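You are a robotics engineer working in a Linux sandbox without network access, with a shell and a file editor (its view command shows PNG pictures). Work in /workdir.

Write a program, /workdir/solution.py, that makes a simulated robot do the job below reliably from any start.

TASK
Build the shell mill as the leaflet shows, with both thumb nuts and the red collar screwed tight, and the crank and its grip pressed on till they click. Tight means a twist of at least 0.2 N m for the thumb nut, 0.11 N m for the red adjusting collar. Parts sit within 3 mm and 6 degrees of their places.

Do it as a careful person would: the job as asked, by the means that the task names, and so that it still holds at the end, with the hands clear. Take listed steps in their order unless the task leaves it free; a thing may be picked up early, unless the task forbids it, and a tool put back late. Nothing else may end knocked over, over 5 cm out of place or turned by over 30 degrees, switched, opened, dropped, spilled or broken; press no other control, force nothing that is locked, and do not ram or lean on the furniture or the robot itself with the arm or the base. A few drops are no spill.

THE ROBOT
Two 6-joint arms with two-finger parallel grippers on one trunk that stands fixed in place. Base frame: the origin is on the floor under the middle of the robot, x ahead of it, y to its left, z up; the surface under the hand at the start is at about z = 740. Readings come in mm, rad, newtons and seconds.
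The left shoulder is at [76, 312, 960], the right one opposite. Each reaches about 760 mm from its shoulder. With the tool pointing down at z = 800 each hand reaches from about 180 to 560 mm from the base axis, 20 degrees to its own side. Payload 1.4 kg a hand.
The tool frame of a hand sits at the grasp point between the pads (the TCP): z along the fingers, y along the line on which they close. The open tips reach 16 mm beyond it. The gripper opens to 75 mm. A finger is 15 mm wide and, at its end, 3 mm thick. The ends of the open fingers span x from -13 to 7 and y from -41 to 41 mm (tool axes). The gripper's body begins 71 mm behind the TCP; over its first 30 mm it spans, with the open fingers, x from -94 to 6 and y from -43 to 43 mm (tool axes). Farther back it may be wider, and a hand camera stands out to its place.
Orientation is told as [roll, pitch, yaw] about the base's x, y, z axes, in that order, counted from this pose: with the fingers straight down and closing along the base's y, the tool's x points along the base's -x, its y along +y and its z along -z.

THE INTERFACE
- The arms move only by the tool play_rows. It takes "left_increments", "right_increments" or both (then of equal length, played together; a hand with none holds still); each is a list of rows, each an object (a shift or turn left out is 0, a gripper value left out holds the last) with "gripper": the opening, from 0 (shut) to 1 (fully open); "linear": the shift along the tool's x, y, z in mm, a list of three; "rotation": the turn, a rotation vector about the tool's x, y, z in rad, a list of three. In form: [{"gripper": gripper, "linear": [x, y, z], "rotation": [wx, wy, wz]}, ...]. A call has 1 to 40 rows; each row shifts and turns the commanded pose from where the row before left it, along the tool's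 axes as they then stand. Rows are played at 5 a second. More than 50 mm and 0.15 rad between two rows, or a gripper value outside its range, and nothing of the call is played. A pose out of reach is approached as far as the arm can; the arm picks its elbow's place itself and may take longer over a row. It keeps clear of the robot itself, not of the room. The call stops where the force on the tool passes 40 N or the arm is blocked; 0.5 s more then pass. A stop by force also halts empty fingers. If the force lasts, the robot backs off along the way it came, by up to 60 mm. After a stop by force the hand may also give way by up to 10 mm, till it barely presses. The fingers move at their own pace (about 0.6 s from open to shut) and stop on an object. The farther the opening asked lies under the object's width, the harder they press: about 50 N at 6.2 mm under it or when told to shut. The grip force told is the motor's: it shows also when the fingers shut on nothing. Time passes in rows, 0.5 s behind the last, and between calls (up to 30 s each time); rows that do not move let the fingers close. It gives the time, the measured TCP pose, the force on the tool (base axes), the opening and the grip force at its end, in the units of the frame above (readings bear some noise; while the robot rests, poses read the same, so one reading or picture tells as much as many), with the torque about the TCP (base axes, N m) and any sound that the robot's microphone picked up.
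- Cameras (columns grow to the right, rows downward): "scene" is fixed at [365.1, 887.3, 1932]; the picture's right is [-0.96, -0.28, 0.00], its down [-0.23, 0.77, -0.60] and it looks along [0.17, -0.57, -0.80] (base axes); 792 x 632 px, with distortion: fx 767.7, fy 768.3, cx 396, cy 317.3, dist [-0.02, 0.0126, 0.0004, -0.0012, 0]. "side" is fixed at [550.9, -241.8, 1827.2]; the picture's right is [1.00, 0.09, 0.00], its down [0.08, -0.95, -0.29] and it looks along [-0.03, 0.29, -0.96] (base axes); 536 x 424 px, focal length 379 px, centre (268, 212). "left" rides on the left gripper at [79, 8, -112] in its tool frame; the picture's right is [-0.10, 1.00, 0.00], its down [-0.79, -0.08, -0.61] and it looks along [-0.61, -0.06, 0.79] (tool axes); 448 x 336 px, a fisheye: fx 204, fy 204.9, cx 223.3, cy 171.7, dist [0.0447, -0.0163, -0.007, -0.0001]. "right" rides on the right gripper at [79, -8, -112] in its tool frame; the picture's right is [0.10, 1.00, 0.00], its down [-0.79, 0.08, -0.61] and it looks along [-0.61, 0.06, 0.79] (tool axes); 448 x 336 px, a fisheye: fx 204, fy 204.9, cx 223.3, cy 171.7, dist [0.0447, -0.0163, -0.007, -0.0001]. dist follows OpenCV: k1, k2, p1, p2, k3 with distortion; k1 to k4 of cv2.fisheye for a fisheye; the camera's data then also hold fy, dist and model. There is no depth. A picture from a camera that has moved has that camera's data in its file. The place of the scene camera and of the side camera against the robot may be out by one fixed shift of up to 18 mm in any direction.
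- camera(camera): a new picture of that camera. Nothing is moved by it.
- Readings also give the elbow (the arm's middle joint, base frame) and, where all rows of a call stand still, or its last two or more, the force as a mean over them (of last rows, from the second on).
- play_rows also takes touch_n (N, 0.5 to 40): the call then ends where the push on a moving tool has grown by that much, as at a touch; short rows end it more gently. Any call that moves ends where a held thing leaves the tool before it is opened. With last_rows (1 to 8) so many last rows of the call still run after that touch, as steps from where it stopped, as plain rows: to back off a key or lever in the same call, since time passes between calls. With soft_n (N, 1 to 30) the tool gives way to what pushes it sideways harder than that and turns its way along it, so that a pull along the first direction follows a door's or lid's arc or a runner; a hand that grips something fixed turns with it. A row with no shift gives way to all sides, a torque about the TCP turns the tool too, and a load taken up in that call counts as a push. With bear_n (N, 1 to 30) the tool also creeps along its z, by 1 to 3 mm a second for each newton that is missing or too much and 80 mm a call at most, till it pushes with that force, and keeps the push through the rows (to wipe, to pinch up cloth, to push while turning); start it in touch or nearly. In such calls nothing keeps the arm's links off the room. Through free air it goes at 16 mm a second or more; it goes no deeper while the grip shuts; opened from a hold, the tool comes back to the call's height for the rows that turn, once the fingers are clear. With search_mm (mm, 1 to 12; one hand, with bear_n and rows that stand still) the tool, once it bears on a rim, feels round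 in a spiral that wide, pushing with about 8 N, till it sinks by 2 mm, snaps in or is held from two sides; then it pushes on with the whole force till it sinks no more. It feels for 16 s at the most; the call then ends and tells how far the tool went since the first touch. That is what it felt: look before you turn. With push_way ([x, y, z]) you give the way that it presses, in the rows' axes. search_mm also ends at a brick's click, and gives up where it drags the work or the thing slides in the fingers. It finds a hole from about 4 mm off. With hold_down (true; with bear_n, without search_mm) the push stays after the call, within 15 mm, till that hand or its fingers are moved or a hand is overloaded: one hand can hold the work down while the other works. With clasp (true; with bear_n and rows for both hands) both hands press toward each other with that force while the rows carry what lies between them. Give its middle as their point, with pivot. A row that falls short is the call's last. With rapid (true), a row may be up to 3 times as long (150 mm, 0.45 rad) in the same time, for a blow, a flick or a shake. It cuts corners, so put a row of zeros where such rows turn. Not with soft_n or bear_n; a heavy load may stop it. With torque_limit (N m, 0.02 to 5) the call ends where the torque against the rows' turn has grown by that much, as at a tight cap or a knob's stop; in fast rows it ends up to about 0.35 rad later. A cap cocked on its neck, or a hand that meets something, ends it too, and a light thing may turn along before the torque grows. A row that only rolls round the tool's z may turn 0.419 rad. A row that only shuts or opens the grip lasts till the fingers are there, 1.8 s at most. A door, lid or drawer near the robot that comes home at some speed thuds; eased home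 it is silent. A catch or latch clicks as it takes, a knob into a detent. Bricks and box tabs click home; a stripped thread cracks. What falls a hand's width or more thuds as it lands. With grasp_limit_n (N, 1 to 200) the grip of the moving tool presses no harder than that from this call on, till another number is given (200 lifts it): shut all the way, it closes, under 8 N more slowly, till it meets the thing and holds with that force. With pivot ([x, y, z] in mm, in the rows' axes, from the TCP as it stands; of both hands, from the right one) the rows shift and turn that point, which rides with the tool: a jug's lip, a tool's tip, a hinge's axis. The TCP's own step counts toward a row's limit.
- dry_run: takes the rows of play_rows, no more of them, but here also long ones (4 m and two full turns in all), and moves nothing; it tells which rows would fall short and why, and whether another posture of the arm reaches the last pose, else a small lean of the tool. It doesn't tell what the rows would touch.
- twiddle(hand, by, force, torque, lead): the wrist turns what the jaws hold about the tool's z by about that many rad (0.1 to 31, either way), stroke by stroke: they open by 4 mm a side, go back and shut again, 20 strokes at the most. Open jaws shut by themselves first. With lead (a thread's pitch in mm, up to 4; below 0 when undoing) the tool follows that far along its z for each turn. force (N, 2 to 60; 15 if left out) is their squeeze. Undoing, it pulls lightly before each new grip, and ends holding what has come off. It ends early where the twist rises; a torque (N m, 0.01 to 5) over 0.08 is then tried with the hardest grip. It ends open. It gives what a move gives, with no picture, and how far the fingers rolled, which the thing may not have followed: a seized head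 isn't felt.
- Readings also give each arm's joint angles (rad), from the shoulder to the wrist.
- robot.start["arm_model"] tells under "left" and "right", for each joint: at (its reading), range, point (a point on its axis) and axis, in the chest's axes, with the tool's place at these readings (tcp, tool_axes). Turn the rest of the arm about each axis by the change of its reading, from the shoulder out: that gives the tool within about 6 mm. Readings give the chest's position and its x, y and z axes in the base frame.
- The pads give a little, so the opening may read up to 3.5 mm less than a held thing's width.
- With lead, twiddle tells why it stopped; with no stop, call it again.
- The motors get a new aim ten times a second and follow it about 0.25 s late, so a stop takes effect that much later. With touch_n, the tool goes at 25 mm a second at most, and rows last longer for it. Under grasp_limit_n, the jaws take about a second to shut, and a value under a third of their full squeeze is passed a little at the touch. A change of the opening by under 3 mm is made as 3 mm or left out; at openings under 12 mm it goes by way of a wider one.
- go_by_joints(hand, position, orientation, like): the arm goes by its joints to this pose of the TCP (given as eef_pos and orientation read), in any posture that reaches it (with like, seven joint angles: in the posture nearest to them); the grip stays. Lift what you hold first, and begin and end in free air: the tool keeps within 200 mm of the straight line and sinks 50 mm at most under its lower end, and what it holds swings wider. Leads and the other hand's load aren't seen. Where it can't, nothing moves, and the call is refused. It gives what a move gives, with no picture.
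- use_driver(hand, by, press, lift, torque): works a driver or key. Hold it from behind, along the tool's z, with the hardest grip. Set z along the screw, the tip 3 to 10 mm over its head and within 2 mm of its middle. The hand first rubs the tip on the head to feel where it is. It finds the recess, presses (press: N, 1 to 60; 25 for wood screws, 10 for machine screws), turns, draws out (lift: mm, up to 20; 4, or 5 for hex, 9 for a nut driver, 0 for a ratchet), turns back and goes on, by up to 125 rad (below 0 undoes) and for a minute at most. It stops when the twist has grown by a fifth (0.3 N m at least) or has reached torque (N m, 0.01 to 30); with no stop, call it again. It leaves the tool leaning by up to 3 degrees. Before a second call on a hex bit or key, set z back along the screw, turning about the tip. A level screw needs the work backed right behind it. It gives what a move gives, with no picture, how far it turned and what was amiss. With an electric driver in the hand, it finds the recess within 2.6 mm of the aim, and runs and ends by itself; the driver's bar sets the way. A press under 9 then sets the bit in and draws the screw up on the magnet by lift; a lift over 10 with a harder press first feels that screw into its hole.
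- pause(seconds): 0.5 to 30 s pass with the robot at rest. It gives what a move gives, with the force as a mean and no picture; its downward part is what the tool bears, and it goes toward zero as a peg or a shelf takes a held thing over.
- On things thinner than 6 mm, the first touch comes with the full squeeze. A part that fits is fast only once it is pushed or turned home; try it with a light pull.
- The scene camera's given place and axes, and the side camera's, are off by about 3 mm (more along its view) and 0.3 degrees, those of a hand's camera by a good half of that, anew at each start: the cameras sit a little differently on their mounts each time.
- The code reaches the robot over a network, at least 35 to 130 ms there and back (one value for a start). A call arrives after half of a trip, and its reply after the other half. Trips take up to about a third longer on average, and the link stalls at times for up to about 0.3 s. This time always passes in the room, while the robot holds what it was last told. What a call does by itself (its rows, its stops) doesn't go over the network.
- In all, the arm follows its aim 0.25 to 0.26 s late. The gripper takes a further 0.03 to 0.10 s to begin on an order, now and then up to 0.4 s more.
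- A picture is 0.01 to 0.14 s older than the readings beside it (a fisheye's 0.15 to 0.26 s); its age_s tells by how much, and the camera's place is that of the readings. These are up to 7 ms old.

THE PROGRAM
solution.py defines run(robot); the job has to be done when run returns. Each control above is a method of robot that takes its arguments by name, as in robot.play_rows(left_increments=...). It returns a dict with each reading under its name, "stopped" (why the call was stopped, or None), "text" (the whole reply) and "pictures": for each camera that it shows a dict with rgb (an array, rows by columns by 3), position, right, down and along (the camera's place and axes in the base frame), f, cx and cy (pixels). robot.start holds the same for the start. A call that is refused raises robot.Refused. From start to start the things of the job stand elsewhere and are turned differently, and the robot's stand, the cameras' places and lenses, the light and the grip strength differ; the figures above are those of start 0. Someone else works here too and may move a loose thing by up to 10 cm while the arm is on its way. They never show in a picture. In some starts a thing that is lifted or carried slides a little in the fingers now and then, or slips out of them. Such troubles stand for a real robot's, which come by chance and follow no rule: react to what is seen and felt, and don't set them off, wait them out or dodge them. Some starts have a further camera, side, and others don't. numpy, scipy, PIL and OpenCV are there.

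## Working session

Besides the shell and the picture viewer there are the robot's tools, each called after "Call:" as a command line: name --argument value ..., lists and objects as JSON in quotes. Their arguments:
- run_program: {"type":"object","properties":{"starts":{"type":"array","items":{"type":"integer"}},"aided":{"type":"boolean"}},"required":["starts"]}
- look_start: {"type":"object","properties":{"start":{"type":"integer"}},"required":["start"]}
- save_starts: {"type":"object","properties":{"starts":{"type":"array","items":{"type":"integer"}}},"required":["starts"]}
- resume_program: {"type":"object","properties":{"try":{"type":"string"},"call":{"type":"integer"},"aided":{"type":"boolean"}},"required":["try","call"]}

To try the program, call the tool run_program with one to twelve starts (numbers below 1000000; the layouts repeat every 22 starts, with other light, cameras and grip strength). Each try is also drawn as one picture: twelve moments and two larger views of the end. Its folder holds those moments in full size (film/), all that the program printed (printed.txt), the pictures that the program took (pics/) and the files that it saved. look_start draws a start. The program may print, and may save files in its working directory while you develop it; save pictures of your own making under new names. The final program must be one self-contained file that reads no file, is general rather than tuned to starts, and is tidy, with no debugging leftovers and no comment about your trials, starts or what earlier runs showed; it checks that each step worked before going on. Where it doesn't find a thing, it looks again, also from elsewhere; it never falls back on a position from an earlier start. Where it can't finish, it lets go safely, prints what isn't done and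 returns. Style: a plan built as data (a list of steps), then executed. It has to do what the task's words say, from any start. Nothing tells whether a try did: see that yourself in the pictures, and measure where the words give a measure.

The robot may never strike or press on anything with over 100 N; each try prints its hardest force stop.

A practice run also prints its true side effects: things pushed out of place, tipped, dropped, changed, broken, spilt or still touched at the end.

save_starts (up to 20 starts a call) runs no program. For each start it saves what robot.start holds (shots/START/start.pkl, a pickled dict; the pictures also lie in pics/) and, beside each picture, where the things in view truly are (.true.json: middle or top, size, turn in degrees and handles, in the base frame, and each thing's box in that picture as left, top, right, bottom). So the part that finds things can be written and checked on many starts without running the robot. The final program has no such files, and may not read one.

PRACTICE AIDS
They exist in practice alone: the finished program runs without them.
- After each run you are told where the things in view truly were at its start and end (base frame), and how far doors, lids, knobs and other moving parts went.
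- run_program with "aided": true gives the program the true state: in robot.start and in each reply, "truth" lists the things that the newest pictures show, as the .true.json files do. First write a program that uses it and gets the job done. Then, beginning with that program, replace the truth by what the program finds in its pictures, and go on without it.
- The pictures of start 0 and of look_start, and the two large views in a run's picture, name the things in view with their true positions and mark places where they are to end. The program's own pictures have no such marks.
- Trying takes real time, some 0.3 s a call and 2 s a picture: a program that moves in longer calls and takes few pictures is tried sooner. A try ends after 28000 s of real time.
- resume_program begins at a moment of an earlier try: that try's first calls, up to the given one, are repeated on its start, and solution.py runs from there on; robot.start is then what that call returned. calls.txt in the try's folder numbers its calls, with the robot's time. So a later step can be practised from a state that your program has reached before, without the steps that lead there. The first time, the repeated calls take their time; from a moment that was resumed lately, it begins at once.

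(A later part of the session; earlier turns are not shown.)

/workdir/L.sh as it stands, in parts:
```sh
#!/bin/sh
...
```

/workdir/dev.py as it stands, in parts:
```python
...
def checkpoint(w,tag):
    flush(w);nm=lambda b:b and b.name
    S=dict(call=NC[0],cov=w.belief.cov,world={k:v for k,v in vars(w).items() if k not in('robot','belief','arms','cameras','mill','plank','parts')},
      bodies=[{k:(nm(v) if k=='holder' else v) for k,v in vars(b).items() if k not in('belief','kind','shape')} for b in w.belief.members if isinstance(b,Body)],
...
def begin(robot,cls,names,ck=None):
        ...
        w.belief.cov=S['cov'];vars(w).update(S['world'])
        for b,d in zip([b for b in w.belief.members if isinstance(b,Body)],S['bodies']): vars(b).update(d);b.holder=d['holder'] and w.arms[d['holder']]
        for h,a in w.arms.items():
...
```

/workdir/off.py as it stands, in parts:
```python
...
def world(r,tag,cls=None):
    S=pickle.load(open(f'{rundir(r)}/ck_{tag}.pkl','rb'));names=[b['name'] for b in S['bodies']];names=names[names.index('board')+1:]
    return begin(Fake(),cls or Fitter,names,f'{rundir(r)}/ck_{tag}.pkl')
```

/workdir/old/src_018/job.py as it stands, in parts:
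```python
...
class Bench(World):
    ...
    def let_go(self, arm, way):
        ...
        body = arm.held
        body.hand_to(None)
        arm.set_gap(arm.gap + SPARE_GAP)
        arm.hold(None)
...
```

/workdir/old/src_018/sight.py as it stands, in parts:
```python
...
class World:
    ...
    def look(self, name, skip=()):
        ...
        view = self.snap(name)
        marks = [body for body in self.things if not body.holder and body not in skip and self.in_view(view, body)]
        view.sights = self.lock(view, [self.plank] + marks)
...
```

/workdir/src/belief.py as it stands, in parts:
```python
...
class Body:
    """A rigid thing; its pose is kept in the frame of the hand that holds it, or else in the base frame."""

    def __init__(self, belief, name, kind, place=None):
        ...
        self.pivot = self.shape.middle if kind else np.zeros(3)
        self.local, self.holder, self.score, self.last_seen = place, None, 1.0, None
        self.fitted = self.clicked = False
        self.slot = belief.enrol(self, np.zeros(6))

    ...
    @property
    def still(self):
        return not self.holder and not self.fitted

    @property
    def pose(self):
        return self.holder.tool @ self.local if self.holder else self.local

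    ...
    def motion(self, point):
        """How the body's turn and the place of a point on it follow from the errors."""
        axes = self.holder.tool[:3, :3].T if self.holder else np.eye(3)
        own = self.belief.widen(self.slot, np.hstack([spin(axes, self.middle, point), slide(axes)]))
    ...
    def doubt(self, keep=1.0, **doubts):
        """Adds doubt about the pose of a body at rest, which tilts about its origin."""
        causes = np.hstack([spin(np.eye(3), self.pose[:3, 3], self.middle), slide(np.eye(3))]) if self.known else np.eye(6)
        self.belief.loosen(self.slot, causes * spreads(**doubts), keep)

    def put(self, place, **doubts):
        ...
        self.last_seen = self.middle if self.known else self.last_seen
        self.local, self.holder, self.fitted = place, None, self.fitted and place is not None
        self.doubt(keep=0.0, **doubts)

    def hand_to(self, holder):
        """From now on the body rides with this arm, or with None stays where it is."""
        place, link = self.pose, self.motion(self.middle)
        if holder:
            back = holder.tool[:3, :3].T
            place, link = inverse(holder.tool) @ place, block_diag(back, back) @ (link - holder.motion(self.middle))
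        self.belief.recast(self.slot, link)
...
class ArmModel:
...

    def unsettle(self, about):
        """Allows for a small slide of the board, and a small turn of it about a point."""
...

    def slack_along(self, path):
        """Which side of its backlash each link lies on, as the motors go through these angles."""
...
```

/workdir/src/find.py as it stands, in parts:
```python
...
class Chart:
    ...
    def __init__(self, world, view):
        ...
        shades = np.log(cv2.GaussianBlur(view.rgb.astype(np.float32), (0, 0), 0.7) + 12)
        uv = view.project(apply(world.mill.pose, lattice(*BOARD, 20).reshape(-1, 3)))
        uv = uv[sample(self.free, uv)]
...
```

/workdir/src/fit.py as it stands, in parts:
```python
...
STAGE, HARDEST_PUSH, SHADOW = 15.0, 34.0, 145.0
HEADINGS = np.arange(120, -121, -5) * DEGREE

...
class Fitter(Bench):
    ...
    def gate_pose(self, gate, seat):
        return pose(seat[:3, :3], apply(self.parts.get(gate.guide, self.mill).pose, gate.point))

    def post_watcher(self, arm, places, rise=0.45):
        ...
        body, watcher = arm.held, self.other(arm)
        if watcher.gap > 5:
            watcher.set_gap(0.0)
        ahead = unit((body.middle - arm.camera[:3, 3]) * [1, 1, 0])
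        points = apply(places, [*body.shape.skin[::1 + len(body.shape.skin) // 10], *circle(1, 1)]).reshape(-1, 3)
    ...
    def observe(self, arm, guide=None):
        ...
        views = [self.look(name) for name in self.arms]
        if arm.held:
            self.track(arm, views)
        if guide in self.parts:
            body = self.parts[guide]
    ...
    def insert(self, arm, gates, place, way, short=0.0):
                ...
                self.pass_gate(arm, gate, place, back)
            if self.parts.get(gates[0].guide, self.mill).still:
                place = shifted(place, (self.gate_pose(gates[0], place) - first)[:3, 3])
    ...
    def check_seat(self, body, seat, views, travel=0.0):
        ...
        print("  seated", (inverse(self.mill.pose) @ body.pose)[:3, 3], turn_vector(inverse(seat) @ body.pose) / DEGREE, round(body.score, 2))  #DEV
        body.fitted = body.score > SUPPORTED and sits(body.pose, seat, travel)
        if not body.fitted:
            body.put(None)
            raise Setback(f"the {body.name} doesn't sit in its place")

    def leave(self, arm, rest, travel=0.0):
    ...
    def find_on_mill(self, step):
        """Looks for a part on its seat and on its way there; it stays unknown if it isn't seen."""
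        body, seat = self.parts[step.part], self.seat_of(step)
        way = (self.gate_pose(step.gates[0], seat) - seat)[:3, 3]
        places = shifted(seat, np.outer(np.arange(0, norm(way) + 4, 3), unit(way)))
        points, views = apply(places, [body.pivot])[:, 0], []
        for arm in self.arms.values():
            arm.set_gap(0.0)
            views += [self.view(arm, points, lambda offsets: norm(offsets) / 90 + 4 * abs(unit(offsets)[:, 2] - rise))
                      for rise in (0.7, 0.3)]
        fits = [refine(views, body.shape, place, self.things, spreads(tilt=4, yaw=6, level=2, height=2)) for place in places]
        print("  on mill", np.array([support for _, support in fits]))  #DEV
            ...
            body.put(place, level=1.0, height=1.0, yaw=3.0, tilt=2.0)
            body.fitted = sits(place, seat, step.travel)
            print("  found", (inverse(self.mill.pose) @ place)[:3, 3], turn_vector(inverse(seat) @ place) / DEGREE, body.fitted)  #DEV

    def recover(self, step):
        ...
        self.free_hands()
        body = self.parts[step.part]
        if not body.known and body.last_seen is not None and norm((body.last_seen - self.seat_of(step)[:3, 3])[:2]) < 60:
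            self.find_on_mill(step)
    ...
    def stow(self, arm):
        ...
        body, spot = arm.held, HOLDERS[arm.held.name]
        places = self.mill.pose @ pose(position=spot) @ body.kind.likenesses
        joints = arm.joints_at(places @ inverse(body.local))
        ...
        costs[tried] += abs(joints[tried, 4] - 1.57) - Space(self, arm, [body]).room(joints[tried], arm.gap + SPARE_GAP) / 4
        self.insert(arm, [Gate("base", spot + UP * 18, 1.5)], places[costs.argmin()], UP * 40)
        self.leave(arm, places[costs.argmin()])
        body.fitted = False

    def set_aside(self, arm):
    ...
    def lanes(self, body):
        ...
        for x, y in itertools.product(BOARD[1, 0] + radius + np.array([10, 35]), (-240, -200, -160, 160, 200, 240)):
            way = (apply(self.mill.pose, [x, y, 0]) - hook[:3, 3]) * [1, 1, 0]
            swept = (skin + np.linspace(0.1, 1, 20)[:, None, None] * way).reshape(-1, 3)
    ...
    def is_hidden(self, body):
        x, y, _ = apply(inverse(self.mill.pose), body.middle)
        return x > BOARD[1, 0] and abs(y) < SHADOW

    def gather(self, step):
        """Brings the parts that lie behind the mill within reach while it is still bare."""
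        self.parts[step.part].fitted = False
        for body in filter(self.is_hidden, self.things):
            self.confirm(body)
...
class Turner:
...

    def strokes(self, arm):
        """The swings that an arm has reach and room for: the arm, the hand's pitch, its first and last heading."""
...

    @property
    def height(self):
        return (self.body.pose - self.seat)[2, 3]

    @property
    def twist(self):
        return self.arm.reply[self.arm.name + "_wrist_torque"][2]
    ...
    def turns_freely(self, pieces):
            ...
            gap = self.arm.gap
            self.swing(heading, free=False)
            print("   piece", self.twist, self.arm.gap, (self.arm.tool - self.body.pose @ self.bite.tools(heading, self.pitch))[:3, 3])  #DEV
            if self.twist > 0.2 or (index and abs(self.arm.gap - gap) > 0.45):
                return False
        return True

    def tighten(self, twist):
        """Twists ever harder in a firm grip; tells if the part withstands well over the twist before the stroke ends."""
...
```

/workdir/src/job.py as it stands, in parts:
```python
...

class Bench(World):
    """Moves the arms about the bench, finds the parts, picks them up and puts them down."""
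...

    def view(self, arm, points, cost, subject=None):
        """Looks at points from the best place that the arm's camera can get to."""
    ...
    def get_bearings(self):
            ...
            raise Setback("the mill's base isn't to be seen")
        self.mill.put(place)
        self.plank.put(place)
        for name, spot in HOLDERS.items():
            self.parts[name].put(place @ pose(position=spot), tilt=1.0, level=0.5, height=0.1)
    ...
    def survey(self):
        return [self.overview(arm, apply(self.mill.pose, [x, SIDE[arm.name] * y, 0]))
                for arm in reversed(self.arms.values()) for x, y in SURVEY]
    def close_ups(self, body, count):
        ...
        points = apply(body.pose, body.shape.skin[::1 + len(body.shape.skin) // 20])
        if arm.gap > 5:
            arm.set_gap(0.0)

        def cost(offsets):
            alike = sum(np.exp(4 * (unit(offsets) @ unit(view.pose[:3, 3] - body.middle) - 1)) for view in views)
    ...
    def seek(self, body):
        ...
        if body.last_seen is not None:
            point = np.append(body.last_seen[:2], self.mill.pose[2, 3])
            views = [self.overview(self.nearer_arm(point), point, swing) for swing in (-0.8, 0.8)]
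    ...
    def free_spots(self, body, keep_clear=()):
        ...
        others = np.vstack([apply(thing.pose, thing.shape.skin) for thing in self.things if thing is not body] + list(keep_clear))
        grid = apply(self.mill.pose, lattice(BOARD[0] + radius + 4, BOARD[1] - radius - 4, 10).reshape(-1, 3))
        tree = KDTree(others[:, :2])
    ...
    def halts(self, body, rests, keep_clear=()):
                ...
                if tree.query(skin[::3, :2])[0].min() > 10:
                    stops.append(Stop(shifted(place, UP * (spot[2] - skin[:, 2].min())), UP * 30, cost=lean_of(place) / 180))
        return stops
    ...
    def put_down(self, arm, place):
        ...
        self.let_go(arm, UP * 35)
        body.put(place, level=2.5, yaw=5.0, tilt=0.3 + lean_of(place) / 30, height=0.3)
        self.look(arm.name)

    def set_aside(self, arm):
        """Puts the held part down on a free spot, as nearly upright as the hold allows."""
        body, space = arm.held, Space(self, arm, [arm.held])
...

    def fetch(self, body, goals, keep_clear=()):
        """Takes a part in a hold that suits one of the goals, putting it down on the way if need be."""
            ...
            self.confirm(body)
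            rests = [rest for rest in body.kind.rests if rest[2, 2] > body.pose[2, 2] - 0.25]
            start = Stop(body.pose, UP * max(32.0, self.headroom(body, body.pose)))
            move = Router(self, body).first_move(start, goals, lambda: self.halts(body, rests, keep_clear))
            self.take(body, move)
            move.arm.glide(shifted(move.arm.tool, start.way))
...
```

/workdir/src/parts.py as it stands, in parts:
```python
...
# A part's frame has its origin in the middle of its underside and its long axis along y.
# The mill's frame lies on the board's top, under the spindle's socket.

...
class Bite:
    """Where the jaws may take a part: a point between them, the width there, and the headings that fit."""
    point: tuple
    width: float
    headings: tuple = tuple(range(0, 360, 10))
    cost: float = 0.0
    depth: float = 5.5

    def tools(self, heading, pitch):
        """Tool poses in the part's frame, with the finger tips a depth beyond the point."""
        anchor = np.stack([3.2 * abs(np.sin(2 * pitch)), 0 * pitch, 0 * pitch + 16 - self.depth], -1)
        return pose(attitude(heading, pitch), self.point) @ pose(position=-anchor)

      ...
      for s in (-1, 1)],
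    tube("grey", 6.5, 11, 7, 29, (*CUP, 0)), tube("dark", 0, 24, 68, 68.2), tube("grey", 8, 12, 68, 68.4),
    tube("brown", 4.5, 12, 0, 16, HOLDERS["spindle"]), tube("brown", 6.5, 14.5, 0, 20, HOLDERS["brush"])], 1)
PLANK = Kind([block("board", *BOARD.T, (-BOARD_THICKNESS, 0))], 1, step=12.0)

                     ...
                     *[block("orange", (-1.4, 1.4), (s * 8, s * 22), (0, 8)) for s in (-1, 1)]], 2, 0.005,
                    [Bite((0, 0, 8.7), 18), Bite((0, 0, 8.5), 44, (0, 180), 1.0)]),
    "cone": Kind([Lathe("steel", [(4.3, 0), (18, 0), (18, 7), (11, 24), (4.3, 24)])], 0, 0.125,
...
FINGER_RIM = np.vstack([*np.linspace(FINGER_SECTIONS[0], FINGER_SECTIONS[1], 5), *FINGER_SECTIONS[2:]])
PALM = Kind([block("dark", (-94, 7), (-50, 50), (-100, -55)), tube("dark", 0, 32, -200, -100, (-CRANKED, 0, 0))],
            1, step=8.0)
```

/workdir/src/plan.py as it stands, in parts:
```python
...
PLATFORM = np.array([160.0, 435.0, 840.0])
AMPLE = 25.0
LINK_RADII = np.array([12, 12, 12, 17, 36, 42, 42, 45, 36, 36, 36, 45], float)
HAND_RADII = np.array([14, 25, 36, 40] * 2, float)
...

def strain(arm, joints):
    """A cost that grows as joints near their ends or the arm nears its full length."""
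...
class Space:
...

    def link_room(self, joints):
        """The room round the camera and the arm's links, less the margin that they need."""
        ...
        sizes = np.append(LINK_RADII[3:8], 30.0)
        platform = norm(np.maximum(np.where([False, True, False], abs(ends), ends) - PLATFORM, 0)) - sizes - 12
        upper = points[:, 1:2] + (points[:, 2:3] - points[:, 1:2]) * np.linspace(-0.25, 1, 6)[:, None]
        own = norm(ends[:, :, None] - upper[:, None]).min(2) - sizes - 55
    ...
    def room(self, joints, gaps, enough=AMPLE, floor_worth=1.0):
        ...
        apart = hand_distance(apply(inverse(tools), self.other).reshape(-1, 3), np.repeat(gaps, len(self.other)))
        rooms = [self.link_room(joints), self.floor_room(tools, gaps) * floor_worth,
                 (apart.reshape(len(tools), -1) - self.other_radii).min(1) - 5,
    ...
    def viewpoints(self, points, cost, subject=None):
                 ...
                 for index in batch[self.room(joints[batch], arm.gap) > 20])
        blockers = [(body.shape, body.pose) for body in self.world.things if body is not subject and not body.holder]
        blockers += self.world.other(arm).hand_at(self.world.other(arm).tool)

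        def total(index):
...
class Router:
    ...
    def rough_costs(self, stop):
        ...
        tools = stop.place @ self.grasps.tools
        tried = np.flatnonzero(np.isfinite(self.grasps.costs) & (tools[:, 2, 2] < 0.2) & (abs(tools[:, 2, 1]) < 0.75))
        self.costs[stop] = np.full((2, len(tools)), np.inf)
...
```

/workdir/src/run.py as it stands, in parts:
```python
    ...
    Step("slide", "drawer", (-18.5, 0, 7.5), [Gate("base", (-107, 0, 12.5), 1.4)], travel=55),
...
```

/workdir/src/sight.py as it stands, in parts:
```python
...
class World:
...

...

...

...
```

```bash
cd /workdir && cat > e1.py <<'E'
from ed import *
# ---- parts
sub('parts','''tube("grey", 8, 12, 68, 68.4),
    tube("brown", 4.5, 12, 0, 16, HOLDERS["spindle"]), tube("brown", 6.5, 14.5, 0, 20, HOLDERS["brush"])], 1)
''','''tube("grey", 8, 12, 68, 68.4)], 1)
SOCKETS = Kind([tube("brown", 4.5, 12, 0, 16, HOLDERS["spindle"]), tube("brown", 6.5, 14.5, 0, 20, HOLDERS["brush"])], 1)
''')
sub('parts','''    """Where the jaws may take a part: a point between them, the width there, and the headings that fit."""''',
'''    """Where the jaws may take a part: a point between them, the width there, and the headings that fit.

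    roll turns the hand about the part's x, so that the jaws close on its top and underside."""''')
sub('parts','''    depth: float = 5.5
''','''    depth: float = 5.5
    roll: float = 0.0
''')
sub('parts','pose(attitude(heading, pitch), self.point) @ pose(position=-anchor)','pose(turn([self.roll, 0, 0]) @ attitude(heading, pitch), self.point) @ pose(position=-anchor)')
sub('parts','''Bite((0, 0, 8.5), 44, (0, 180), 1.0)]),''','''Bite((0, 0, 8.5), 44, (0, 180), 1.0),
                     *[Bite((0, s * 19, 4), 8, (0, 180), 4.0, roll=math.pi / 2) for s in (-1, 1)]]),''')
sub('parts','''PALM = Kind(''','''FINGER_BOUNDS = np.array(list(itertools.product((-94, -60, -26, 7), (-1, 1), (-71, -42, -13, 16))), float)
PALM = Kind(''')
sub('parts','''# The mill's frame lies on the board's top, under the spindle's socket.''','''# The mill's frame lies under the spindle's socket, on the board's top; the board's frame is where the mill's is at first.''')
# ---- belief
sub('belief','''in the frame of the hand that holds it, or else''','''in the frame of its holder, which is a hand or the mill, or else''')
sub('belief','''        self.local, self.holder, self.score, self.last_seen = place, None, 1.0, None
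        self.fitted = self.clicked = False
''','''        self.local, self.holder, self.score, self.last_seen, self.clicked = place, None, 1.0, None, False
''')
sub('belief','''    def still(self):
        return not self.holder and not self.fitted
''','''    def fitted(self):
        return isinstance(self.holder, Body)
''')
sub('belief','return self.holder.tool @ self.local if','return self.holder.pose @ self.local if')
sub('belief','axes = self.holder.tool[:3, :3].T if','axes = self.holder.pose[:3, :3].T if')
sub('belief','''        causes = np.hstack([spin(np.eye(3), self.pose[:3, 3], self.middle), slide(np.eye(3))]) if self.known else np.eye(6)
        self.belief.loosen(self.slot, causes * spreads(**doubts), keep)''','''        lever = self.local[:3, :3] @ self.pivot if self.known else np.zeros(3)
        causes = np.hstack([spin(np.eye(3), 0.0, lever), slide(np.eye(3))])
        self.belief.loosen(self.slot, causes * spreads(**doubts), keep)''')
sub('belief','''        self.local, self.holder, self.fitted = place, None, self.fitted and place is not None
''','''        self.holder = self.holder if self.fitted and place is not None else None
        self.local = inverse(self.holder.pose) @ place if self.holder else place
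''')
sub('belief','''rides with this arm, or''','''rides with this holder, or''')
sub('belief','''            back = holder.tool[:3, :3].T
            place, link = inverse(holder.tool) @ place''','''            back = holder.pose[:3, :3].T
            place, link = inverse(holder.pose) @ place''')
sub('belief','''    @property
    def load(self):''','''    @property
    def pose(self):
        return self.tool

    @property
    def load(self):''')
cut('belief','    def unsettle(self, about):','    def slack_along','')
# ---- sight
sub('sight','''        self.leaflet, self.setbacks =''','''        self.sockets = Body(self.belief, "sockets", SOCKETS)
        self.leaflet, self.setbacks =''')
sub('sight','''        return [body for body in (self.mill, *self.parts.values()) if body.known]
''','''        return [body for body in (self.mill, self.sockets, *self.parts.values()) if body.known]

    def named(self, name):
        return {"base": self.mill, "sockets": self.sockets, **self.parts}[name]
''')
sub('sight','''        flat = apply(inverse(self.mill.pose), points)[..., :2]
        on_board, on_plate = (np.all((flat > low) & (flat < high), -1) for low, high in (BOARD, PLATE))
        return self.mill.pose[2, 3] + BOARD_THICKNESS * (on_board - 1.0) + PLATE_THICKNESS * on_plate
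''','''        def over(body, low, high):
            flat = apply(inverse(body.pose), points)[..., :2]
            return np.all((flat > low) & (flat < high), -1)

        return self.plank.pose[2, 3] - BOARD_THICKNESS * ~over(self.plank, *BOARD) + PLATE_THICKNESS * over(self.mill, *PLATE)
''')
sub('sight','np.moveaxis(apply(inverse(self.mill.pose), points)','np.moveaxis(apply(inverse(self.plank.pose), points)')
sub('sight','if body.still and body not in skip','if not body.holder and body not in skip')
s=open('src/find.py').read().replace('world.mill.pose','world.plank.pose');open('src/find.py','w').write(s)
# ---- plan
sub('plan','''        platform = norm(np.maximum(np.where([False, True, False], abs(ends), ends) - PLATFORM, 0)) - sizes - 12
''','''        bounds = np.where(SIDEWAYS, np.multiply.outer(gaps / 2 + 24, FINGER_BOUNDS), FINGER_BOUNDS)
        platform = np.hstack([platform_distance(ends) - sizes - 12, 4 * platform_distance(apply(tool, bounds) - 10 * UP) - 40])
''')
sub('plan','def link_room(self, joints):','def link_room(self, joints, gaps):')
sub('plan','self.link_room(joints)','self.link_room(joints, gaps)')
sub('plan','''AMPLE = 25.0
''','''SIDEWAYS = np.array([False, True, False])
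AMPLE = 25.0
''')
sub('plan','''def strain(arm''','''def platform_distance(points):
    """How far points lie from the platform that the arms stand on."""
    return norm(np.maximum(np.where(SIDEWAYS, abs(points), points) - PLATFORM, 0))


def strain(arm''')
sub('plan','''        blockers = [(body.shape, body.pose) for body in self.world.things if body is not subject and not body.holder]
        blockers += self.world.other(arm).hand_at(self.world.other(arm).tool)
''','''        other = self.world.other(arm)
        blockers = [(body.shape, body.pose) for body in self.world.things if body not in (subject, arm.held, other.held)]
        blockers += other.hand_at(other.tool)
''')
sub('plan','''        tried = np.flatnonzero(np.isfinite(self.grasps.costs) & (tools[:, 2, 2] < 0.2) & (abs(tools[:, 2, 1]) < 0.75))''',
'''        level = (abs(tools[:, 2, 1]) < 0.75) | (stop.slack > 0)
        tried = np.flatnonzero(np.isfinite(self.grasps.costs) & (tools[:, 2, 2] < 0.2) & level)''')
# ---- job
sub('job','''    def view(self, arm, points''','''    def shut_jaws(self, arm):
        """Shuts the empty jaws, which then hide less from the camera; first leaves whatever is between them."""
        if arm.gap > 5:
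            if Space(self, arm).room(np.tile(arm.joints, (6, 1)), np.linspace(0, arm.gap, 6)).min() < 8:
                self.park(arm)
            arm.set_gap(0.0)

    def view(self, arm, points''')
sub('job','''        self.mill.put(place)
        self.plank.put(place)
''','''        for body in (self.mill, self.plank, self.sockets):
            body.put(place)
''')
sub('job','''        return [self.overview(arm, apply(self.mill.pose, [x''','''        return [self.overview(arm, apply(self.plank.pose, [x''')
sub('job','''        if arm.gap > 5:
            arm.set_gap(0.0)

        def cost''','''        self.shut_jaws(arm)

        def cost''')
sub('job','''        for arm in self.arms.values():
            arm.unsettle(self.mill.middle)
''','''        """Allows for a small slide of the mill on its board."""
        self.mill.doubt(level=0.8, yaw=0.4)

    def check_mill(self, views):
        """Makes sure that the views show the mill where it is believed to be; if not, finds it anew."""
        if max(view.supports.get(self.mill, 0.0) for view in views) < SUPPORTED:
            before = self.mill.pose
            for spread in (8.0, 25.0, 45.0):
                self.mill.put(before, level=spread, yaw=spread / 3)
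                if self.lock(views, [self.mill])[self.mill] > 0.38:
                    raise Setback("the mill has been moved")
            self.mill.put(before, level=1.0, yaw=0.5)
''')
sub('job','np.append(body.last_seen[:2], self.mill.pose[2, 3])','np.append(body.last_seen[:2], self.plank.pose[2, 3])')
sub('job','grid = apply(self.mill.pose, lattice','grid = apply(self.plank.pose, lattice')
sub('job','''        body.put(place, level=2.5, yaw=5.0, tilt=0.3 + lean_of(place) / 30, height=0.3)
        self.look(arm.name)
''','''        body.put(place, level=2.5, yaw=5.0, tilt=0.3 + lean_of(place) / 30, height=0.3)
        if tipping_of(body.kind, place) > 4:
            body.put(None)
        self.look(arm.name)
''')
sub('job','''class Bench(World):''','''def tipping_of(kind, place):
    """By how many degrees a part tips over at least when it is let go in a pose."""
    return min(abs(lean_of(rest) - lean_of(place)) for rest in kind.rests)


class Bench(World):''')
sub('job','''                    stops.append(Stop(shifted(place, UP * (spot[2] - skin[:, 2].min())), UP * 30, cost=lean_of(place) / 180))''',
'''                    cost = lean_of(place) / 180 + tipping_of(body.kind, place) / 5
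                    stops.append(Stop(shifted(place, UP * (spot[2] - skin[:, 2].min())), UP * 30, cost=cost))''')
sub('job','''    def fetch(self, body''','''    def next_move(self, body, start, goals, keep_clear):
        """The first move toward the goals; failing that, one that tips the part over toward upright."""
        router, lean = Router(self, body), lean_of(body.pose)
        rests = [rest for rest in body.kind.rests if lean_of(rest) < lean + 15]
        try:
            return router.first_move(start, goals, lambda: self.halts(body, rests, keep_clear))
        except Setback:
            tipped = [turn([0, -angle * DEGREE, 0]) @ rest for rest in rests for angle in (55, 70, 85)
                      if lean_of(rest) > max(angle, lean - 15)]
            if not tipped:
                raise
            return router.first_move(start, self.halts(body, tipped, keep_clear), lambda: self.halts(body, rests, keep_clear))

    def fetch(self, body''')
sub('job','''            rests = [rest for rest in body.kind.rests if rest[2, 2] > body.pose[2, 2] - 0.25]
''','')
sub('job','''            move = Router(self, body).first_move(start, goals, lambda: self.halts(body, rests, keep_clear))
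''','''            move = self.next_move(body, start, goals, keep_clear)
''')
# ---- fit
sub('fit','apply(self.parts.get(gate.guide, self.mill).pose, gate.point)','apply(self.named(gate.guide).pose, gate.point)')
sub('fit','''        if watcher.gap > 5:
            watcher.set_gap(0.0)
''','''        self.shut_jaws(watcher)
''')
sub('fit','''        if arm.held:
            self.track(arm, views)
''','''        self.check_mill(views)
        if arm.held:
            self.track(arm, views)
''')
sub('fit','if self.parts.get(gates[0].guide, self.mill).still:','if not self.named(gates[0].guide).fitted:')
sub('fit','''        body.fitted = body.score > SUPPORTED and sits(body.pose, seat, travel)
        if not body.fitted:
            body.put(None)
            raise Setback(f"the {body.name} doesn't sit in its place")
''','''        if body.score < SUPPORTED or not sits(body.pose, seat, travel):
            body.put(None)
            raise Setback(f"the {body.name} doesn't sit in its place")
        body.hand_to(self.mill)
''')
sub('fit','''            arm.set_gap(0.0)
            views += [self.view''','''            self.shut_jaws(arm)
            views += [self.view''')
sub('fit','''        fits = [refine(views''','''        self.check_mill(views)
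        fits = [refine(views''')
sub('fit','''            body.fitted = sits(place, seat, step.travel)
''','''            if sits(place, seat, step.travel) and step.skill != "gather":
                body.hand_to(self.mill)
''')
sub('fit','''        self.parts[step.part].fitted = False
''','')
sub('fit','places = self.mill.pose @ pose(position=spot)','places = self.sockets.pose @ pose(position=spot)')
sub('fit','[Gate("base", spot + UP * 18, 1.5)]','[Gate("sockets", spot + UP * 18, 1.5)]')
sub('fit','''        body.fitted = False
''','''        body.hand_to(None)
''')
sub('fit','way = (apply(self.mill.pose, [x, y, 0])','way = (apply(self.plank.pose, [x, y, 0])')
sub('fit','''        x, y, _ = apply(inverse(self.mill.pose), body.middle)
        return x > BOARD''','''        x, y, _ = apply(inverse(self.plank.pose), body.middle)
        return x > BOARD''')
sub('run','[Gate("base", HOLDERS["spindle"] + UP * 18)]','[Gate("sockets", HOLDERS["spindle"] + UP * 18)]')
sub('fit','''        body = self.parts[step.part]
        if not body.known and body.last_seen''','''        body, middle = self.parts[step.part], self.mill.middle
        self.check_mill([self.view(self.nearer_arm(middle), [middle], lambda offsets: norm(offsets - [-200, 0, 200]) / 50)])
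        if not body.known and body.last_seen''')
E
python3 e1.py && python3 - <<'E'
s=open('/workdir/dev.py').read()
s=s.replace("'mill','plank','parts')","'mill','plank','parts','sockets')")
s=s.replace("""vars(b).update(d);b.holder=d['holder'] and w.arms[d['holder']]""","""vars(b).update(d);b.holder=d['holder'] and {**w.arms,'base':w.mill}[d['holder']]
        if not w.sockets.known:
            w.belief.cov=block_diag(w.belief.cov,np.zeros((6,6)));w.sockets.put(w.mill.pose)
        for b in w.parts.values():
            if vars(b).pop('fitted',0) and not b.holder: b.hand_to(w.mill)""")
open('/workdir/dev.py','w').write(s)
s=open('/workdir/off.py').read().replace("names=names[names.index('board')+1:]","names=[n for n in names[names.index('board')+1:] if n!='sockets']");open('/workdir/off.py','w').write(s)
E
grep -n "fitted\|\.still" src/*.py | cut -c1-140; cat dv.py | head -20; grep -n "Setback" runs/030_start9/log.txt runs/030_start11/log.txt | cut -c1-160
```

```text
src/belief.py:80:    def fitted(self):
src/belief.py:110:        self.holder = self.holder if self.fitted and place is not None else None
src/fit.py:121:            if not self.named(gates[0].guide).fitted:
src/fit.py:145:        """Makes sure that the views show a part on its seat, or up to travel above it; then it counts as fitted."""
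src/fit.py:194:            print("  found", (inverse(self.mill.pose) @ place)[:3, 3], turn_vector(inverse(seat) @ place) / DEGREE, body.fitt
src/fit.py:212:        if not self.parts[step.part].fitted:
import pickle,sys,os,glob
for _m in 'head kin geo parts cam belief arm sight find plan job fit run'.split():
    if os.path.exists(f'src/{_m}.py'): exec(compile(open(f'src/{_m}.py').read(),f'src/{_m}.py','exec'))
from mont import mont
np.set_printoptions(precision=2,suppress=True,linewidth=170)
def crop(v,c,half,n=300,pts=()):
    c=np.array(c);o=v.pose[:3,3];a=unit(c-o);r=unit(np.cross(a,UP)) if abs(a[2])<.97 else unit(np.cross(a,[1,0,0]));d=np.cross(a,r)
    g=np.linspace(-half,half,n);P=c+g[None,:,None]*r+g[:,None,None]*d
    uv=v.project(P).astype('f');im=cv2.remap(v.rgb,uv[...,0],uv[...,1],cv2.INTER_CUBIC)[...,::-1].copy()
    for P in pts:
        Q=(P-o)/((P-o)@a)[:,None]*np.linalg.norm(c-o)
        for u in (np.c_[Q@r,Q@d]/half+1)/2*(n-1):
            if abs(u).max()<5000: cv2.circle(im,tuple(int(x*8) for x in u),6,(255,255,0),-1,cv2.LINE_AA,3)
    return im
def overlay(v,uvs,k=2,flip=True):
    im=cv2.resize(v.rgb[...,::-1],None,fx=k,fy=k,interpolation=cv2.INTER_CUBIC)
    for uv in uvs:
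        u=np.rint((uv+.5)*k-.5).astype(int);im[u[:,1],u[:,0]]=(255,255,0)
    return im[::-1,::-1].copy() if flip and v.fisheye else im
runs/030_start9/log.txt:17:[82] Setback: the drawer has been moved
runs/030_start9/log.txt:444:[859] Setback: stopped in row 5 (right hand): the held thing left the tool; the commanded pose is now the measured one
runs/030_start9/log.txt:455:[874] Setback: stopped in row 3 (right hand): the held thing left the tool; the commanded pose is now the measured one
runs/030_start9/log.txt:465:[890] Setback: stopped in row 5 (right hand): the held thing left the tool; the commanded pose is now the measured one
runs/030_start9/log.txt:475:[904] Setback: stopped in row 5 (right hand): the held thing left the tool; the commanded pose is now the measured one
runs/030_start9/log.txt:484:[918] Setback: stopped in row 5 (right hand): the held thing left the tool; the commanded pose is now the measured one
runs/030_start9/log.txt:495:[934] Setback: stopped in row 5 (right hand): the held thing left the tool; the commanded pose is now the measured one
runs/030_start9/log.txt:552:[1026] Setback: stopped in row 5 (left hand): the held thing left the tool; the commanded pose is now the measured one
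runs/030_start9/log.txt:566:[1047] Setback: stopped in row 5 (left hand): the held thing left the tool; the commanded pose is now the measured one
runs/030_start9/log.txt:576:[1062] Setback: stopped in row 5 (left hand): the held thing left the tool; the commanded pose is now the measured one
runs/030_start9/log.txt:586:[1076] Setback: stopped in row 5 (left hand): the held thing left the tool; the commanded pose is now the measured one
runs/030_start11/log.txt:489:[907] Setback: stopped in row 5 (right hand): the held thing left the tool; the commanded pose is now the measured one
```

```bash
cd /workdir && ./L.sh 030_start9 828 962 "hover|grasp miss|stroke" | cut -c1-90; ./L.sh 030_start3 0 3000 | grep -E "tighten|piece|height|seated" | awk '/tighten/{c++} c>0' | sed -n 1,50p | cut -c1-80
```

```text
[828]    piece 0.07 27.3 [-0.47  0.59 -0.1 ]
[831]   height 16 0.66 [-1.1   0.43  0.78] 1425.6
[833]    piece 0.11 27.5 [ 0.83 -0.23  1.  ]
[834]    piece 0.17 27.5 [ 0.43 -0.16  0.24]
[835]    piece 0.09 25.4 [0.38 0.01 0.52]
[839]    tighten 0.74 0.16 -1.4 24.8 [-1.3, 1.9, -0.3]
[840]    tighten 1.11 0.16 -5.2 24.8 [4.7, 3.0, 0.7]
[841]    tighten 1.11 0.19 -8.9 24.8 [4.5, 3.2, -0.2]
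[842]    tighten 1.11 0.14 -13.1 24.8 [5.5, 3.5, 1.6]
[843]    tighten 1.11 0.24 -17.3 24.8 [-0.1, 1.4, 0.1]
[844]    tighten 1.11 0.17 -21.9 24.8 [5.0, 2.9, 1.0]
[845]    tighten 1.11 0.22 -26.6 24.8 [7.6, 4.8, -0.4]
[846]    tighten 1.11 0.23 -31.0 24.8 [4.9, 4.0, 0.8]
[847]    tighten 1.11 0.25 -35.2 24.8 [5.6, 3.5, 0.3]
[848]    tighten 1.11 0.27 -38.7 24.8 [-4.2, 0.0, -0.1]
[849]    tighten 1.11 0.3 -41.6 24.8 [-4.2, -1.4, 0.6]
[850]    tighten 1.11 0.35 -44.4 24.8 [-7.9, -2.0, -0.2]
[851]    tighten 1.11 0.31 -47.5 24.8 [-5.7, -1.7, -0.7]
[852]    tighten 1.11 0.33 -50.4 24.8 [-3.5, -1.5, -0.6]
[853]    tighten 1.11 0.34 -53.0 24.8 [-3.6, -3.0, -0.6]
[857]   height 17 0.09 [-0.46 -0.37  1.81] 1458.2
[859] Setback: stopped in row 5 (right hand): the held thing left the tool; the commanded 
[871]   height 0 0.25 [-0.42  0.98 -0.14] 1479.7
[873]    piece 0.08 22.7 [5.97 5.29 4.97]
[874] Setback: stopped in row 3 (right hand): the held thing left the tool; the commanded 
[888]   height 0 0.32 [-2.23  1.06  0.5 ] 1503.0
[890] Setback: stopped in row 5 (right hand): the held thing left the tool; the commanded 
[901]   height 0 0.4 [-1.17 -0.08 -0.88] 1523.6
[903]    piece 0.13 26.7 [2.44 1.61 0.13]
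[904] Setback: stopped in row 5 (right hand): the held thing left the tool; the commanded 
[916]   height 0 0.32 [-2.17 -0.39 -0.15] 1546.3
[918] Setback: stopped in row 5 (right hand): the held thing left the tool; the commanded 
[931]   height 0 0.36 [-1.82 -0.33  0.  ] 1568.4
[933]    piece 0.2 26.7 [1.75 1.13 0.91]
[934] Setback: stopped in row 5 (right hand): the held thing left the tool; the commanded 
[947]   height 0 0.26 [-2.18 -0.76  0.13] 1590.7
[949]    piece 0.13 26.7 [1.53 0.95 0.91]
[950]    piece 0.03 21.9 [6.9  1.18 5.76]
[954]    tighten 0.74 0.36 -0.9 26.5 [4.5, 3.9, 0.1]
[955]    tighten 0.87 0.57 -2.3 26.5 [9.2, 2.8, 1.7]
[956]    tighten 0.87 0.45 -4.1 26.2 [-2.9, -1.0, -1.3]
[960]   seated [  0.43 -58.06 170.75] [-0.21 -0.01  0.  ] 0.58
[872]    tighten 0.74 0.24 -1.3 26.7 [0.5, 1.4, 0.4]
[873]    tighten 1.01 0.38 -4.0 26.7 [-1.1, -0.1, -0.2]
[874]    tighten 1.01 0.35 -6.9 26.7 [6.1, 3.0, 0.1]
[875]    tighten 1.01 0.38 -10.0 26.7 [6.0, 3.5, 2.8]
[876]    tighten 1.01 0.43 -12.7 26.7 [3.5, 2.6, -0.5]
[877]    tighten 1.01 0.4 -15.0 26.7 [2.3, 1.7, 2.7]
[878]    tighten 1.01 0.39 -17.7 26.7 [3.9, 1.9, -0.1]
[879]    tighten 1.01 0.45 -19.9 26.7 [-6.4, -1.7, 1.0]
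[880]    tighten 1.01 0.39 -22.3 26.7 [0.8, 1.1, -0.4]
[881]    tighten 1.01 0.52 -24.5 26.7 [-0.1, 0.1, 0.8]
[882]    tighten 1.01 0.53 -26.4 26.7 [-5.0, -3.0, -1.7]
[886]   seated [  0.34 -58.06 170.55] [-0.24 -0.11 -0.  ] 0.64
[896]   height 0 0.88 [ 0.74 -0.09 -1.17] 1446.8
[898]    piece 0.23 26.7 [-1.3   0.36 -2.07]
[902]    tighten 0.74 0.22 -1.0 25.8 [-2.3, 1.7, 0.6]
[903]    tighten 1.04 0.3 -3.8 25.8 [3.5, -0.3, 0.7]
[904]    tighten 1.04 0.29 -6.8 25.8 [5.5, -2.6, 0.4]
[905]    tighten 1.04 0.26 -9.9 25.8 [5.3, -1.8, -0.1]
[906]    tighten 1.04 0.27 -13.1 25.8 [6.1, -3.0, 0.7]
[907]    tighten 1.04 0.31 -16.1 25.8 [6.4, -2.1, -0.8]
[908]    tighten 1.04 0.34 -18.9 25.8 [5.4, -1.3, -0.7]
[909]    tighten 1.04 0.32 -21.7 25.8 [4.6, -0.3, 1.1]
[910]    tighten 1.04 0.3 -24.7 25.8 [4.8, -0.6, 2.2]
[911]    tighten 1.04 0.31 -27.8 25.8 [5.1, -1.8, 0.1]
[912]    tighten 1.04 0.44 -30.6 25.8 [-3.7, 2.2, -0.1]
[913]    tighten 1.04 0.36 -33.2 25.8 [-3.0, 1.3, -0.8]
[914]    tighten 1.04 0.35 -35.8 25.8 [-4.6, 2.2, -0.2]
[915]    tighten 1.04 0.3 -38.6 25.5 [-5.0, 2.5, -0.5]
[916]    tighten 1.04 0.42 -41.4 25.5 [-9.8, 3.4, 0.4]
[920]   height 1 0.54 [ 1.05  0.42 -1.19] 1473.2
[922]    piece 0.21 27.0 [ 0.1  -0.02 -2.63]
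[926]    tighten 0.74 0.3 -0.6 26.1 [-1.5, 1.9, 0.3]
[927]    tighten 0.94 0.33 -2.3 26.1 [4.8, -2.4, 2.0]
[928]    tighten 1.11 0.38 -4.8 26.1 [6.0, -2.8, -0.3]
[929]    tighten 1.11 0.39 -7.2 26.1 [1.1, -0.1, -0.1]
[930]    tighten 1.11 0.36 -9.9 26.1 [6.0, -2.4, 0.0]
[931]    tighten 1.11 0.4 -12.3 26.1 [4.9, -1.7, 0.7]
[932]    tighten 1.11 0.41 -15.3 26.1 [6.8, -2.1, 0.8]
[933]    tighten 1.11 0.54 -18.0 26.1 [-0.4, 1.5, 0.8]
[934]    tighten 1.11 0.45 -20.7 26.1 [-0.2, 0.9, 2.1]
[938]   seated [  0.17  58.12 171.09] [ 0.39 -0.04  0.  ] 0.39
[966]   seated [  0.6   -1.06 176.61] [-0.68 -0.04 -0.  ] 0.68
[977]   height 0 4.09 [ 0.58 -1.03 -0.93] 1553.3
[979]    piece 0.16 37.5 [-0.2  -0.47 -1.48]
[983]    piece 0.09 37.2 [-0.76 -0.34 -0.66]
[987]    piece 0.05 36.9 [-1.08 -0.08 -2.11]
[990]   height 3 2.47 [ 0.18 -0.2  -0.64] 1579.6
[992]    piece 0.13 37.2 [-0.33 -0.6  -1.5 ]
[995]   height 4 1.81 [ 0.52  0.05 -0.24] 1588.5
[997]    piece 0.18 37.5 [-0.62  0.25  1.81]
```

```bash
cd /workdir && cat > e1.py <<'E'
from ed import *
cut('fit','''        body, seat = self.parts[step.part], self.seat_of(step)
        turner = Turner''','''    def strokes(self''','''        body, turner = self.parts[step.part], Turner(self, step)
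        turner.run_down()
        self.let_go(turner.arm, 5 * UP - 25 * turner.arm.tool[:3, 2])
        self.unsettle()
        body.doubt(height=2.0, tilt=1.0, level=0.5)
        views = [self.look(turner.arm.name)]
        self.check_seat(body, self.seat_of(step), views)


class Turner:
    """Screws a part down an upright thread, stroke by stroke, with the arm that can swing farthest round it."""

    def __init__(self, world, step):
        self.world, self.step, self.body = world, step, world.parts[step.part]
        self.bite = Bite(self.body.kind.bites[0].point + 2.2 * UP, self.body.kind.bites[0].width)
        strokes = [stroke for arm in world.arms.values() for stroke in self.strokes(arm)]
        if not strokes:
            raise Setback(f"no hand can turn the {step.part}")
        self.arm, self.pitch, self.first, self.last = max(strokes, key=lambda stroke: stroke[2] - stroke[3] - stroke[1])
        self.heading = (self.first + self.last) / 2
        print("  stroke", self.arm.name, self.pitch / DEGREE, self.first / DEGREE, self.last / DEGREE)  #DEV

''')
sub('fit','''    @property
    def height(self):''','''    @property
    def seat(self):
        return self.world.seat_of(self.step)

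    @property
    def height(self):''')
sub('fit','''            self.swing(heading, free=False)
''','''            try:
                self.swing(heading, free=False)
            except Setback:
                x, y, _ = (inverse(self.body.pose) @ self.arm.tool)[:3, 1]
                self.heading = math.atan2(-x, y)
                return False
''')
cut('fit','    def tighten(self, twist):',None,'''    def tighten(self, wish):
        """Makes a stroke in a firm grip, twisting ever harder till the part withstands a twist; gives the twists felt."""
        arm, felt = self.arm, [0.0]
        self.reach_round(0.7 * self.first + 0.3 * self.last)
        arm.set_gap(0.0, grasp_limit_n=FULL_SQUEEZE)
        start, effort, angle = arm.tool, 1.8 * wish, 0.0
        while min(felt[-2:]) < wish and len(felt) < 20 and self.heading + angle > self.last - 0.12:
            arm.exert(turned(start, UP * angle, self.seat[:3, 3]), [1, 1], twist=-UP * effort)
            before, angle = angle, turn_vector(arm.tool @ inverse(start))[2]
            felt.append(self.twist)
            print("   tighten", round(effort, 2), self.twist, round(angle / DEGREE, 1), arm.gap, arm.reply[arm.name + "_wrist_force"])  #DEV
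            if abs(angle - before) < 0.035:
                effort = np.clip(effort + 1.2 * (wish + 0.06 - self.twist), effort, 4 * wish)
        self.heading += angle
        arm.exert(turned(start, UP * angle, self.seat[:3, 3]), [0])
        return felt

    def run_down(self):
        """Turns the part till it is tight, or with no twist asked till it is at the height of its seat."""
        arm, body, step, snug = self.arm, self.body, self.step, False
        sink, wish = step.lead * (self.first - self.last) / (2 * math.pi), step.twist + WRIST_FRICTION
        body.put(shifted(self.seat, UP * self.height), level=0.3, height=0.5)
        self.world.reach_for(arm, body, self.bite.tools(self.heading, self.pitch), self.bite.width)
        for count in range(8 + int(1.5 * self.height / sink)):
            if not snug:
                self.reach_round(self.first)
                near = self.height < 2.2
                if near or count % 3 == 0:
                    body.doubt(height=0.6)
                    self.world.lock([self.world.look(arm.name)], [body])
                    print("  height", count, round(self.height, 2), (arm.tool - body.pose @ self.bite.tools(self.heading, self.pitch))[:3, 3], arm.reply["t"])  #DEV
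                if not step.twist and self.height < 0.9:
                    return
                if self.turns_freely(3 if near and step.twist else 1) or not near:
                    body.local = shifted(body.local, -UP * sink)
                    continue
            felt = self.tighten(wish) if step.twist else [wish]
            if min(felt[-2:]) >= wish:
                return
            snug = np.median(felt[-5:]) > WRIST_FRICTION
        raise Setback(f"the {body.name} doesn't come tight")
''')
sub('fit','''HEADINGS = ''','''WRIST_FRICTION = 0.21
HEADINGS = ''')
E
python3 e1.py && cat > t1.py <<'E'
from off import *
def route(r,tag,i):
    w=world(r,tag);s=PLAN[i];b=w.parts[s.part];w.setbacks=0
    for k in range(4):
        start=Stop(b.pose,UP*max(32,w.headroom(b,b.pose)));g=[w.way_down(s)]
        try: m=w.next_move(b,start,g,())
        except Setback as e: builtins.print(e);break
        builtins.print('   lean',round(lean_of(b.pose)),'->',round(lean_of(m.place)),'take y',(b.pose@m.grasp)[:3,1],'z',(b.pose@m.grasp)[:3,2],'leave y',(m.place@m.grasp)[:3,1],'z',(m.place@m.grasp)[:3,2])
        if m.stop in g: break
        if tipping_of(b.kind,m.place)>4:
            rest=min(b.kind.rests,key=lambda r:abs(lean_of(r)-lean_of(m.place)));ax=unit(np.cross(m.place[:3,2],UP))
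            P=turned(m.place,ax*(lean_of(m.place)-lean_of(rest))*DEGREE,apply(m.place,b.pivot));b.put(shifted(P,UP*(w.plank.pose[2,3]-apply(P,b.shape.skin)[:,2].min())))
        else: b.put(m.place)
    return w
route('030_start15','f1200',19);route('030_start16','f769',14)
w=world('030_start16','f769');builtins.print(lean_of(w.parts['grip'].pose),apply(inverse(w.mill.pose),w.parts['grip'].middle))
E
python3 t1.py; ls runs/028_start12/ck*; cat r1.py
```

```text
  route grip cost 7.6 n 1 checked 76
[1200]   move right (0, 0, 23) from [-199. -502.    8.] h-40 p50 to [-203. -322.   16.] h-60 p-35 short 0.0 cpu 0.8
   lean 180 -> 95 take y [0.64 0.77 0.  ] z [ 0.59 -0.49 -0.64] leave y [0.87 0.5  0.  ] z [-0.29  0.5  -0.82]
  route grip cost 5.2 n 1 checked 2
[1200]   move right (0, 0, 23) from [-211. -307.   13.] h120 p-41 to [  0. -73. 205.] h20 p40 short 0.0 cpu 0.2
   lean 81 -> 0 take y [-0.87 -0.5  -0.  ] z [ 0.33 -0.56 -0.76] leave y [-0.35  0.94  0.  ] z [ 0.6   0.22 -0.77]
  route right nut cost 9.2 n 2 checked 3
[769]   move left (0, 0, 9.5) from [-249.   60.    4.] h3 p-12 to [-215.   52.   14.] h-90 p-10 short 0.0 cpu 0.8
   lean 88 -> 90 take y [-0.06  1.    0.01] z [-0.2   0.   -0.98] leave y [ 1. -0.  0.] z [ 0.    0.17 -0.98]
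  route right nut cost 4.1 n 1 checked 2
[769]   move right (0, 0, 9.5) from [-215.   59.   14.] h90 p-10 to [  0. -58. 178.] h30 p80 short 0.0 cpu 0.3
   lean 90 -> 0 take y [-1.  0.  0.] z [-0.   -0.17 -0.98] leave y [-0.5   0.86  0.  ] z [ 0.85  0.5  -0.17]
83.90527568703898 [-101.3  -462.37    4.29]
runs/028_start12/ck_0.pkl
runs/028_start12/ck_1.pkl
runs/028_start12/ck_2.pkl
runs/028_start12/ck_3.pkl
runs/028_start12/ck_4.pkl
runs/028_start12/ck_end.pkl
runs/028_start12/ck_f192.pkl
runs/028_start12/ck_f196.pkl
runs/028_start12/ck_f200.pkl
runs/028_start12/ck_f204.pkl
runs/028_start12/ck_f208.pkl
runs/028_start12/ck_f240.pkl
runs/028_start12/ck_f340.pkl
runs/028_start12/ck_f406.pkl
runs/028_start12/ck_f492.pkl
runs/028_start12/ck_f547.pkl
# offline routing of the whole plan
from off import *
import io,contextlib,off,dv
SAID=[];dv.print=off.print=lambda *a:SAID.append(" ".join(map(str,a)))
def sim(r,only=None):
    w=world(r,'0');out=[]
    for s in PLAN[1:]:
        b=w.parts[s.part]
        if b.fitted: continue
        if s.part=='foot': w.parts['drawer'].put(w.seat_of(PLAN[0]))
        p=apply(inverse(w.mill.pose),b.middle).round();t=time.process_time()
        if not only or s.part in only:
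          try:
            rests=[x for x in b.kind.rests if x[2,2]>b.pose[2,2]-0.25];R=Router(w,b);st=Stop(b.pose,UP*max(32.,w.headroom(b,b.pose)));goal=w.way_down(s)
            SAID.clear()
            m=R.first_move(st,[goal],lambda:w.halts(b,rests));x=SAID[0].split();c=float(x[-5])
            if c>6: out.append(f"{s.part}({p[0]:.0f},{p[1]:.0f},t{lean_of(b.pose):.0f}):{c}/n{x[-3]}/{time.process_time()-t:.0f}s")
          except Setback: out.append(f"{s.part}({p[0]:.0f},{p[1]:.0f},t{lean_of(b.pose):.0f}):FAIL")
        b.put(w.seat_of(s));b.fitted=True
    builtins.print(r,w.mill.pose[:2,3].round(),*out,flush=True)
if __name__=='__main__':
    for r in sys.argv[1:]: sim(r)
```

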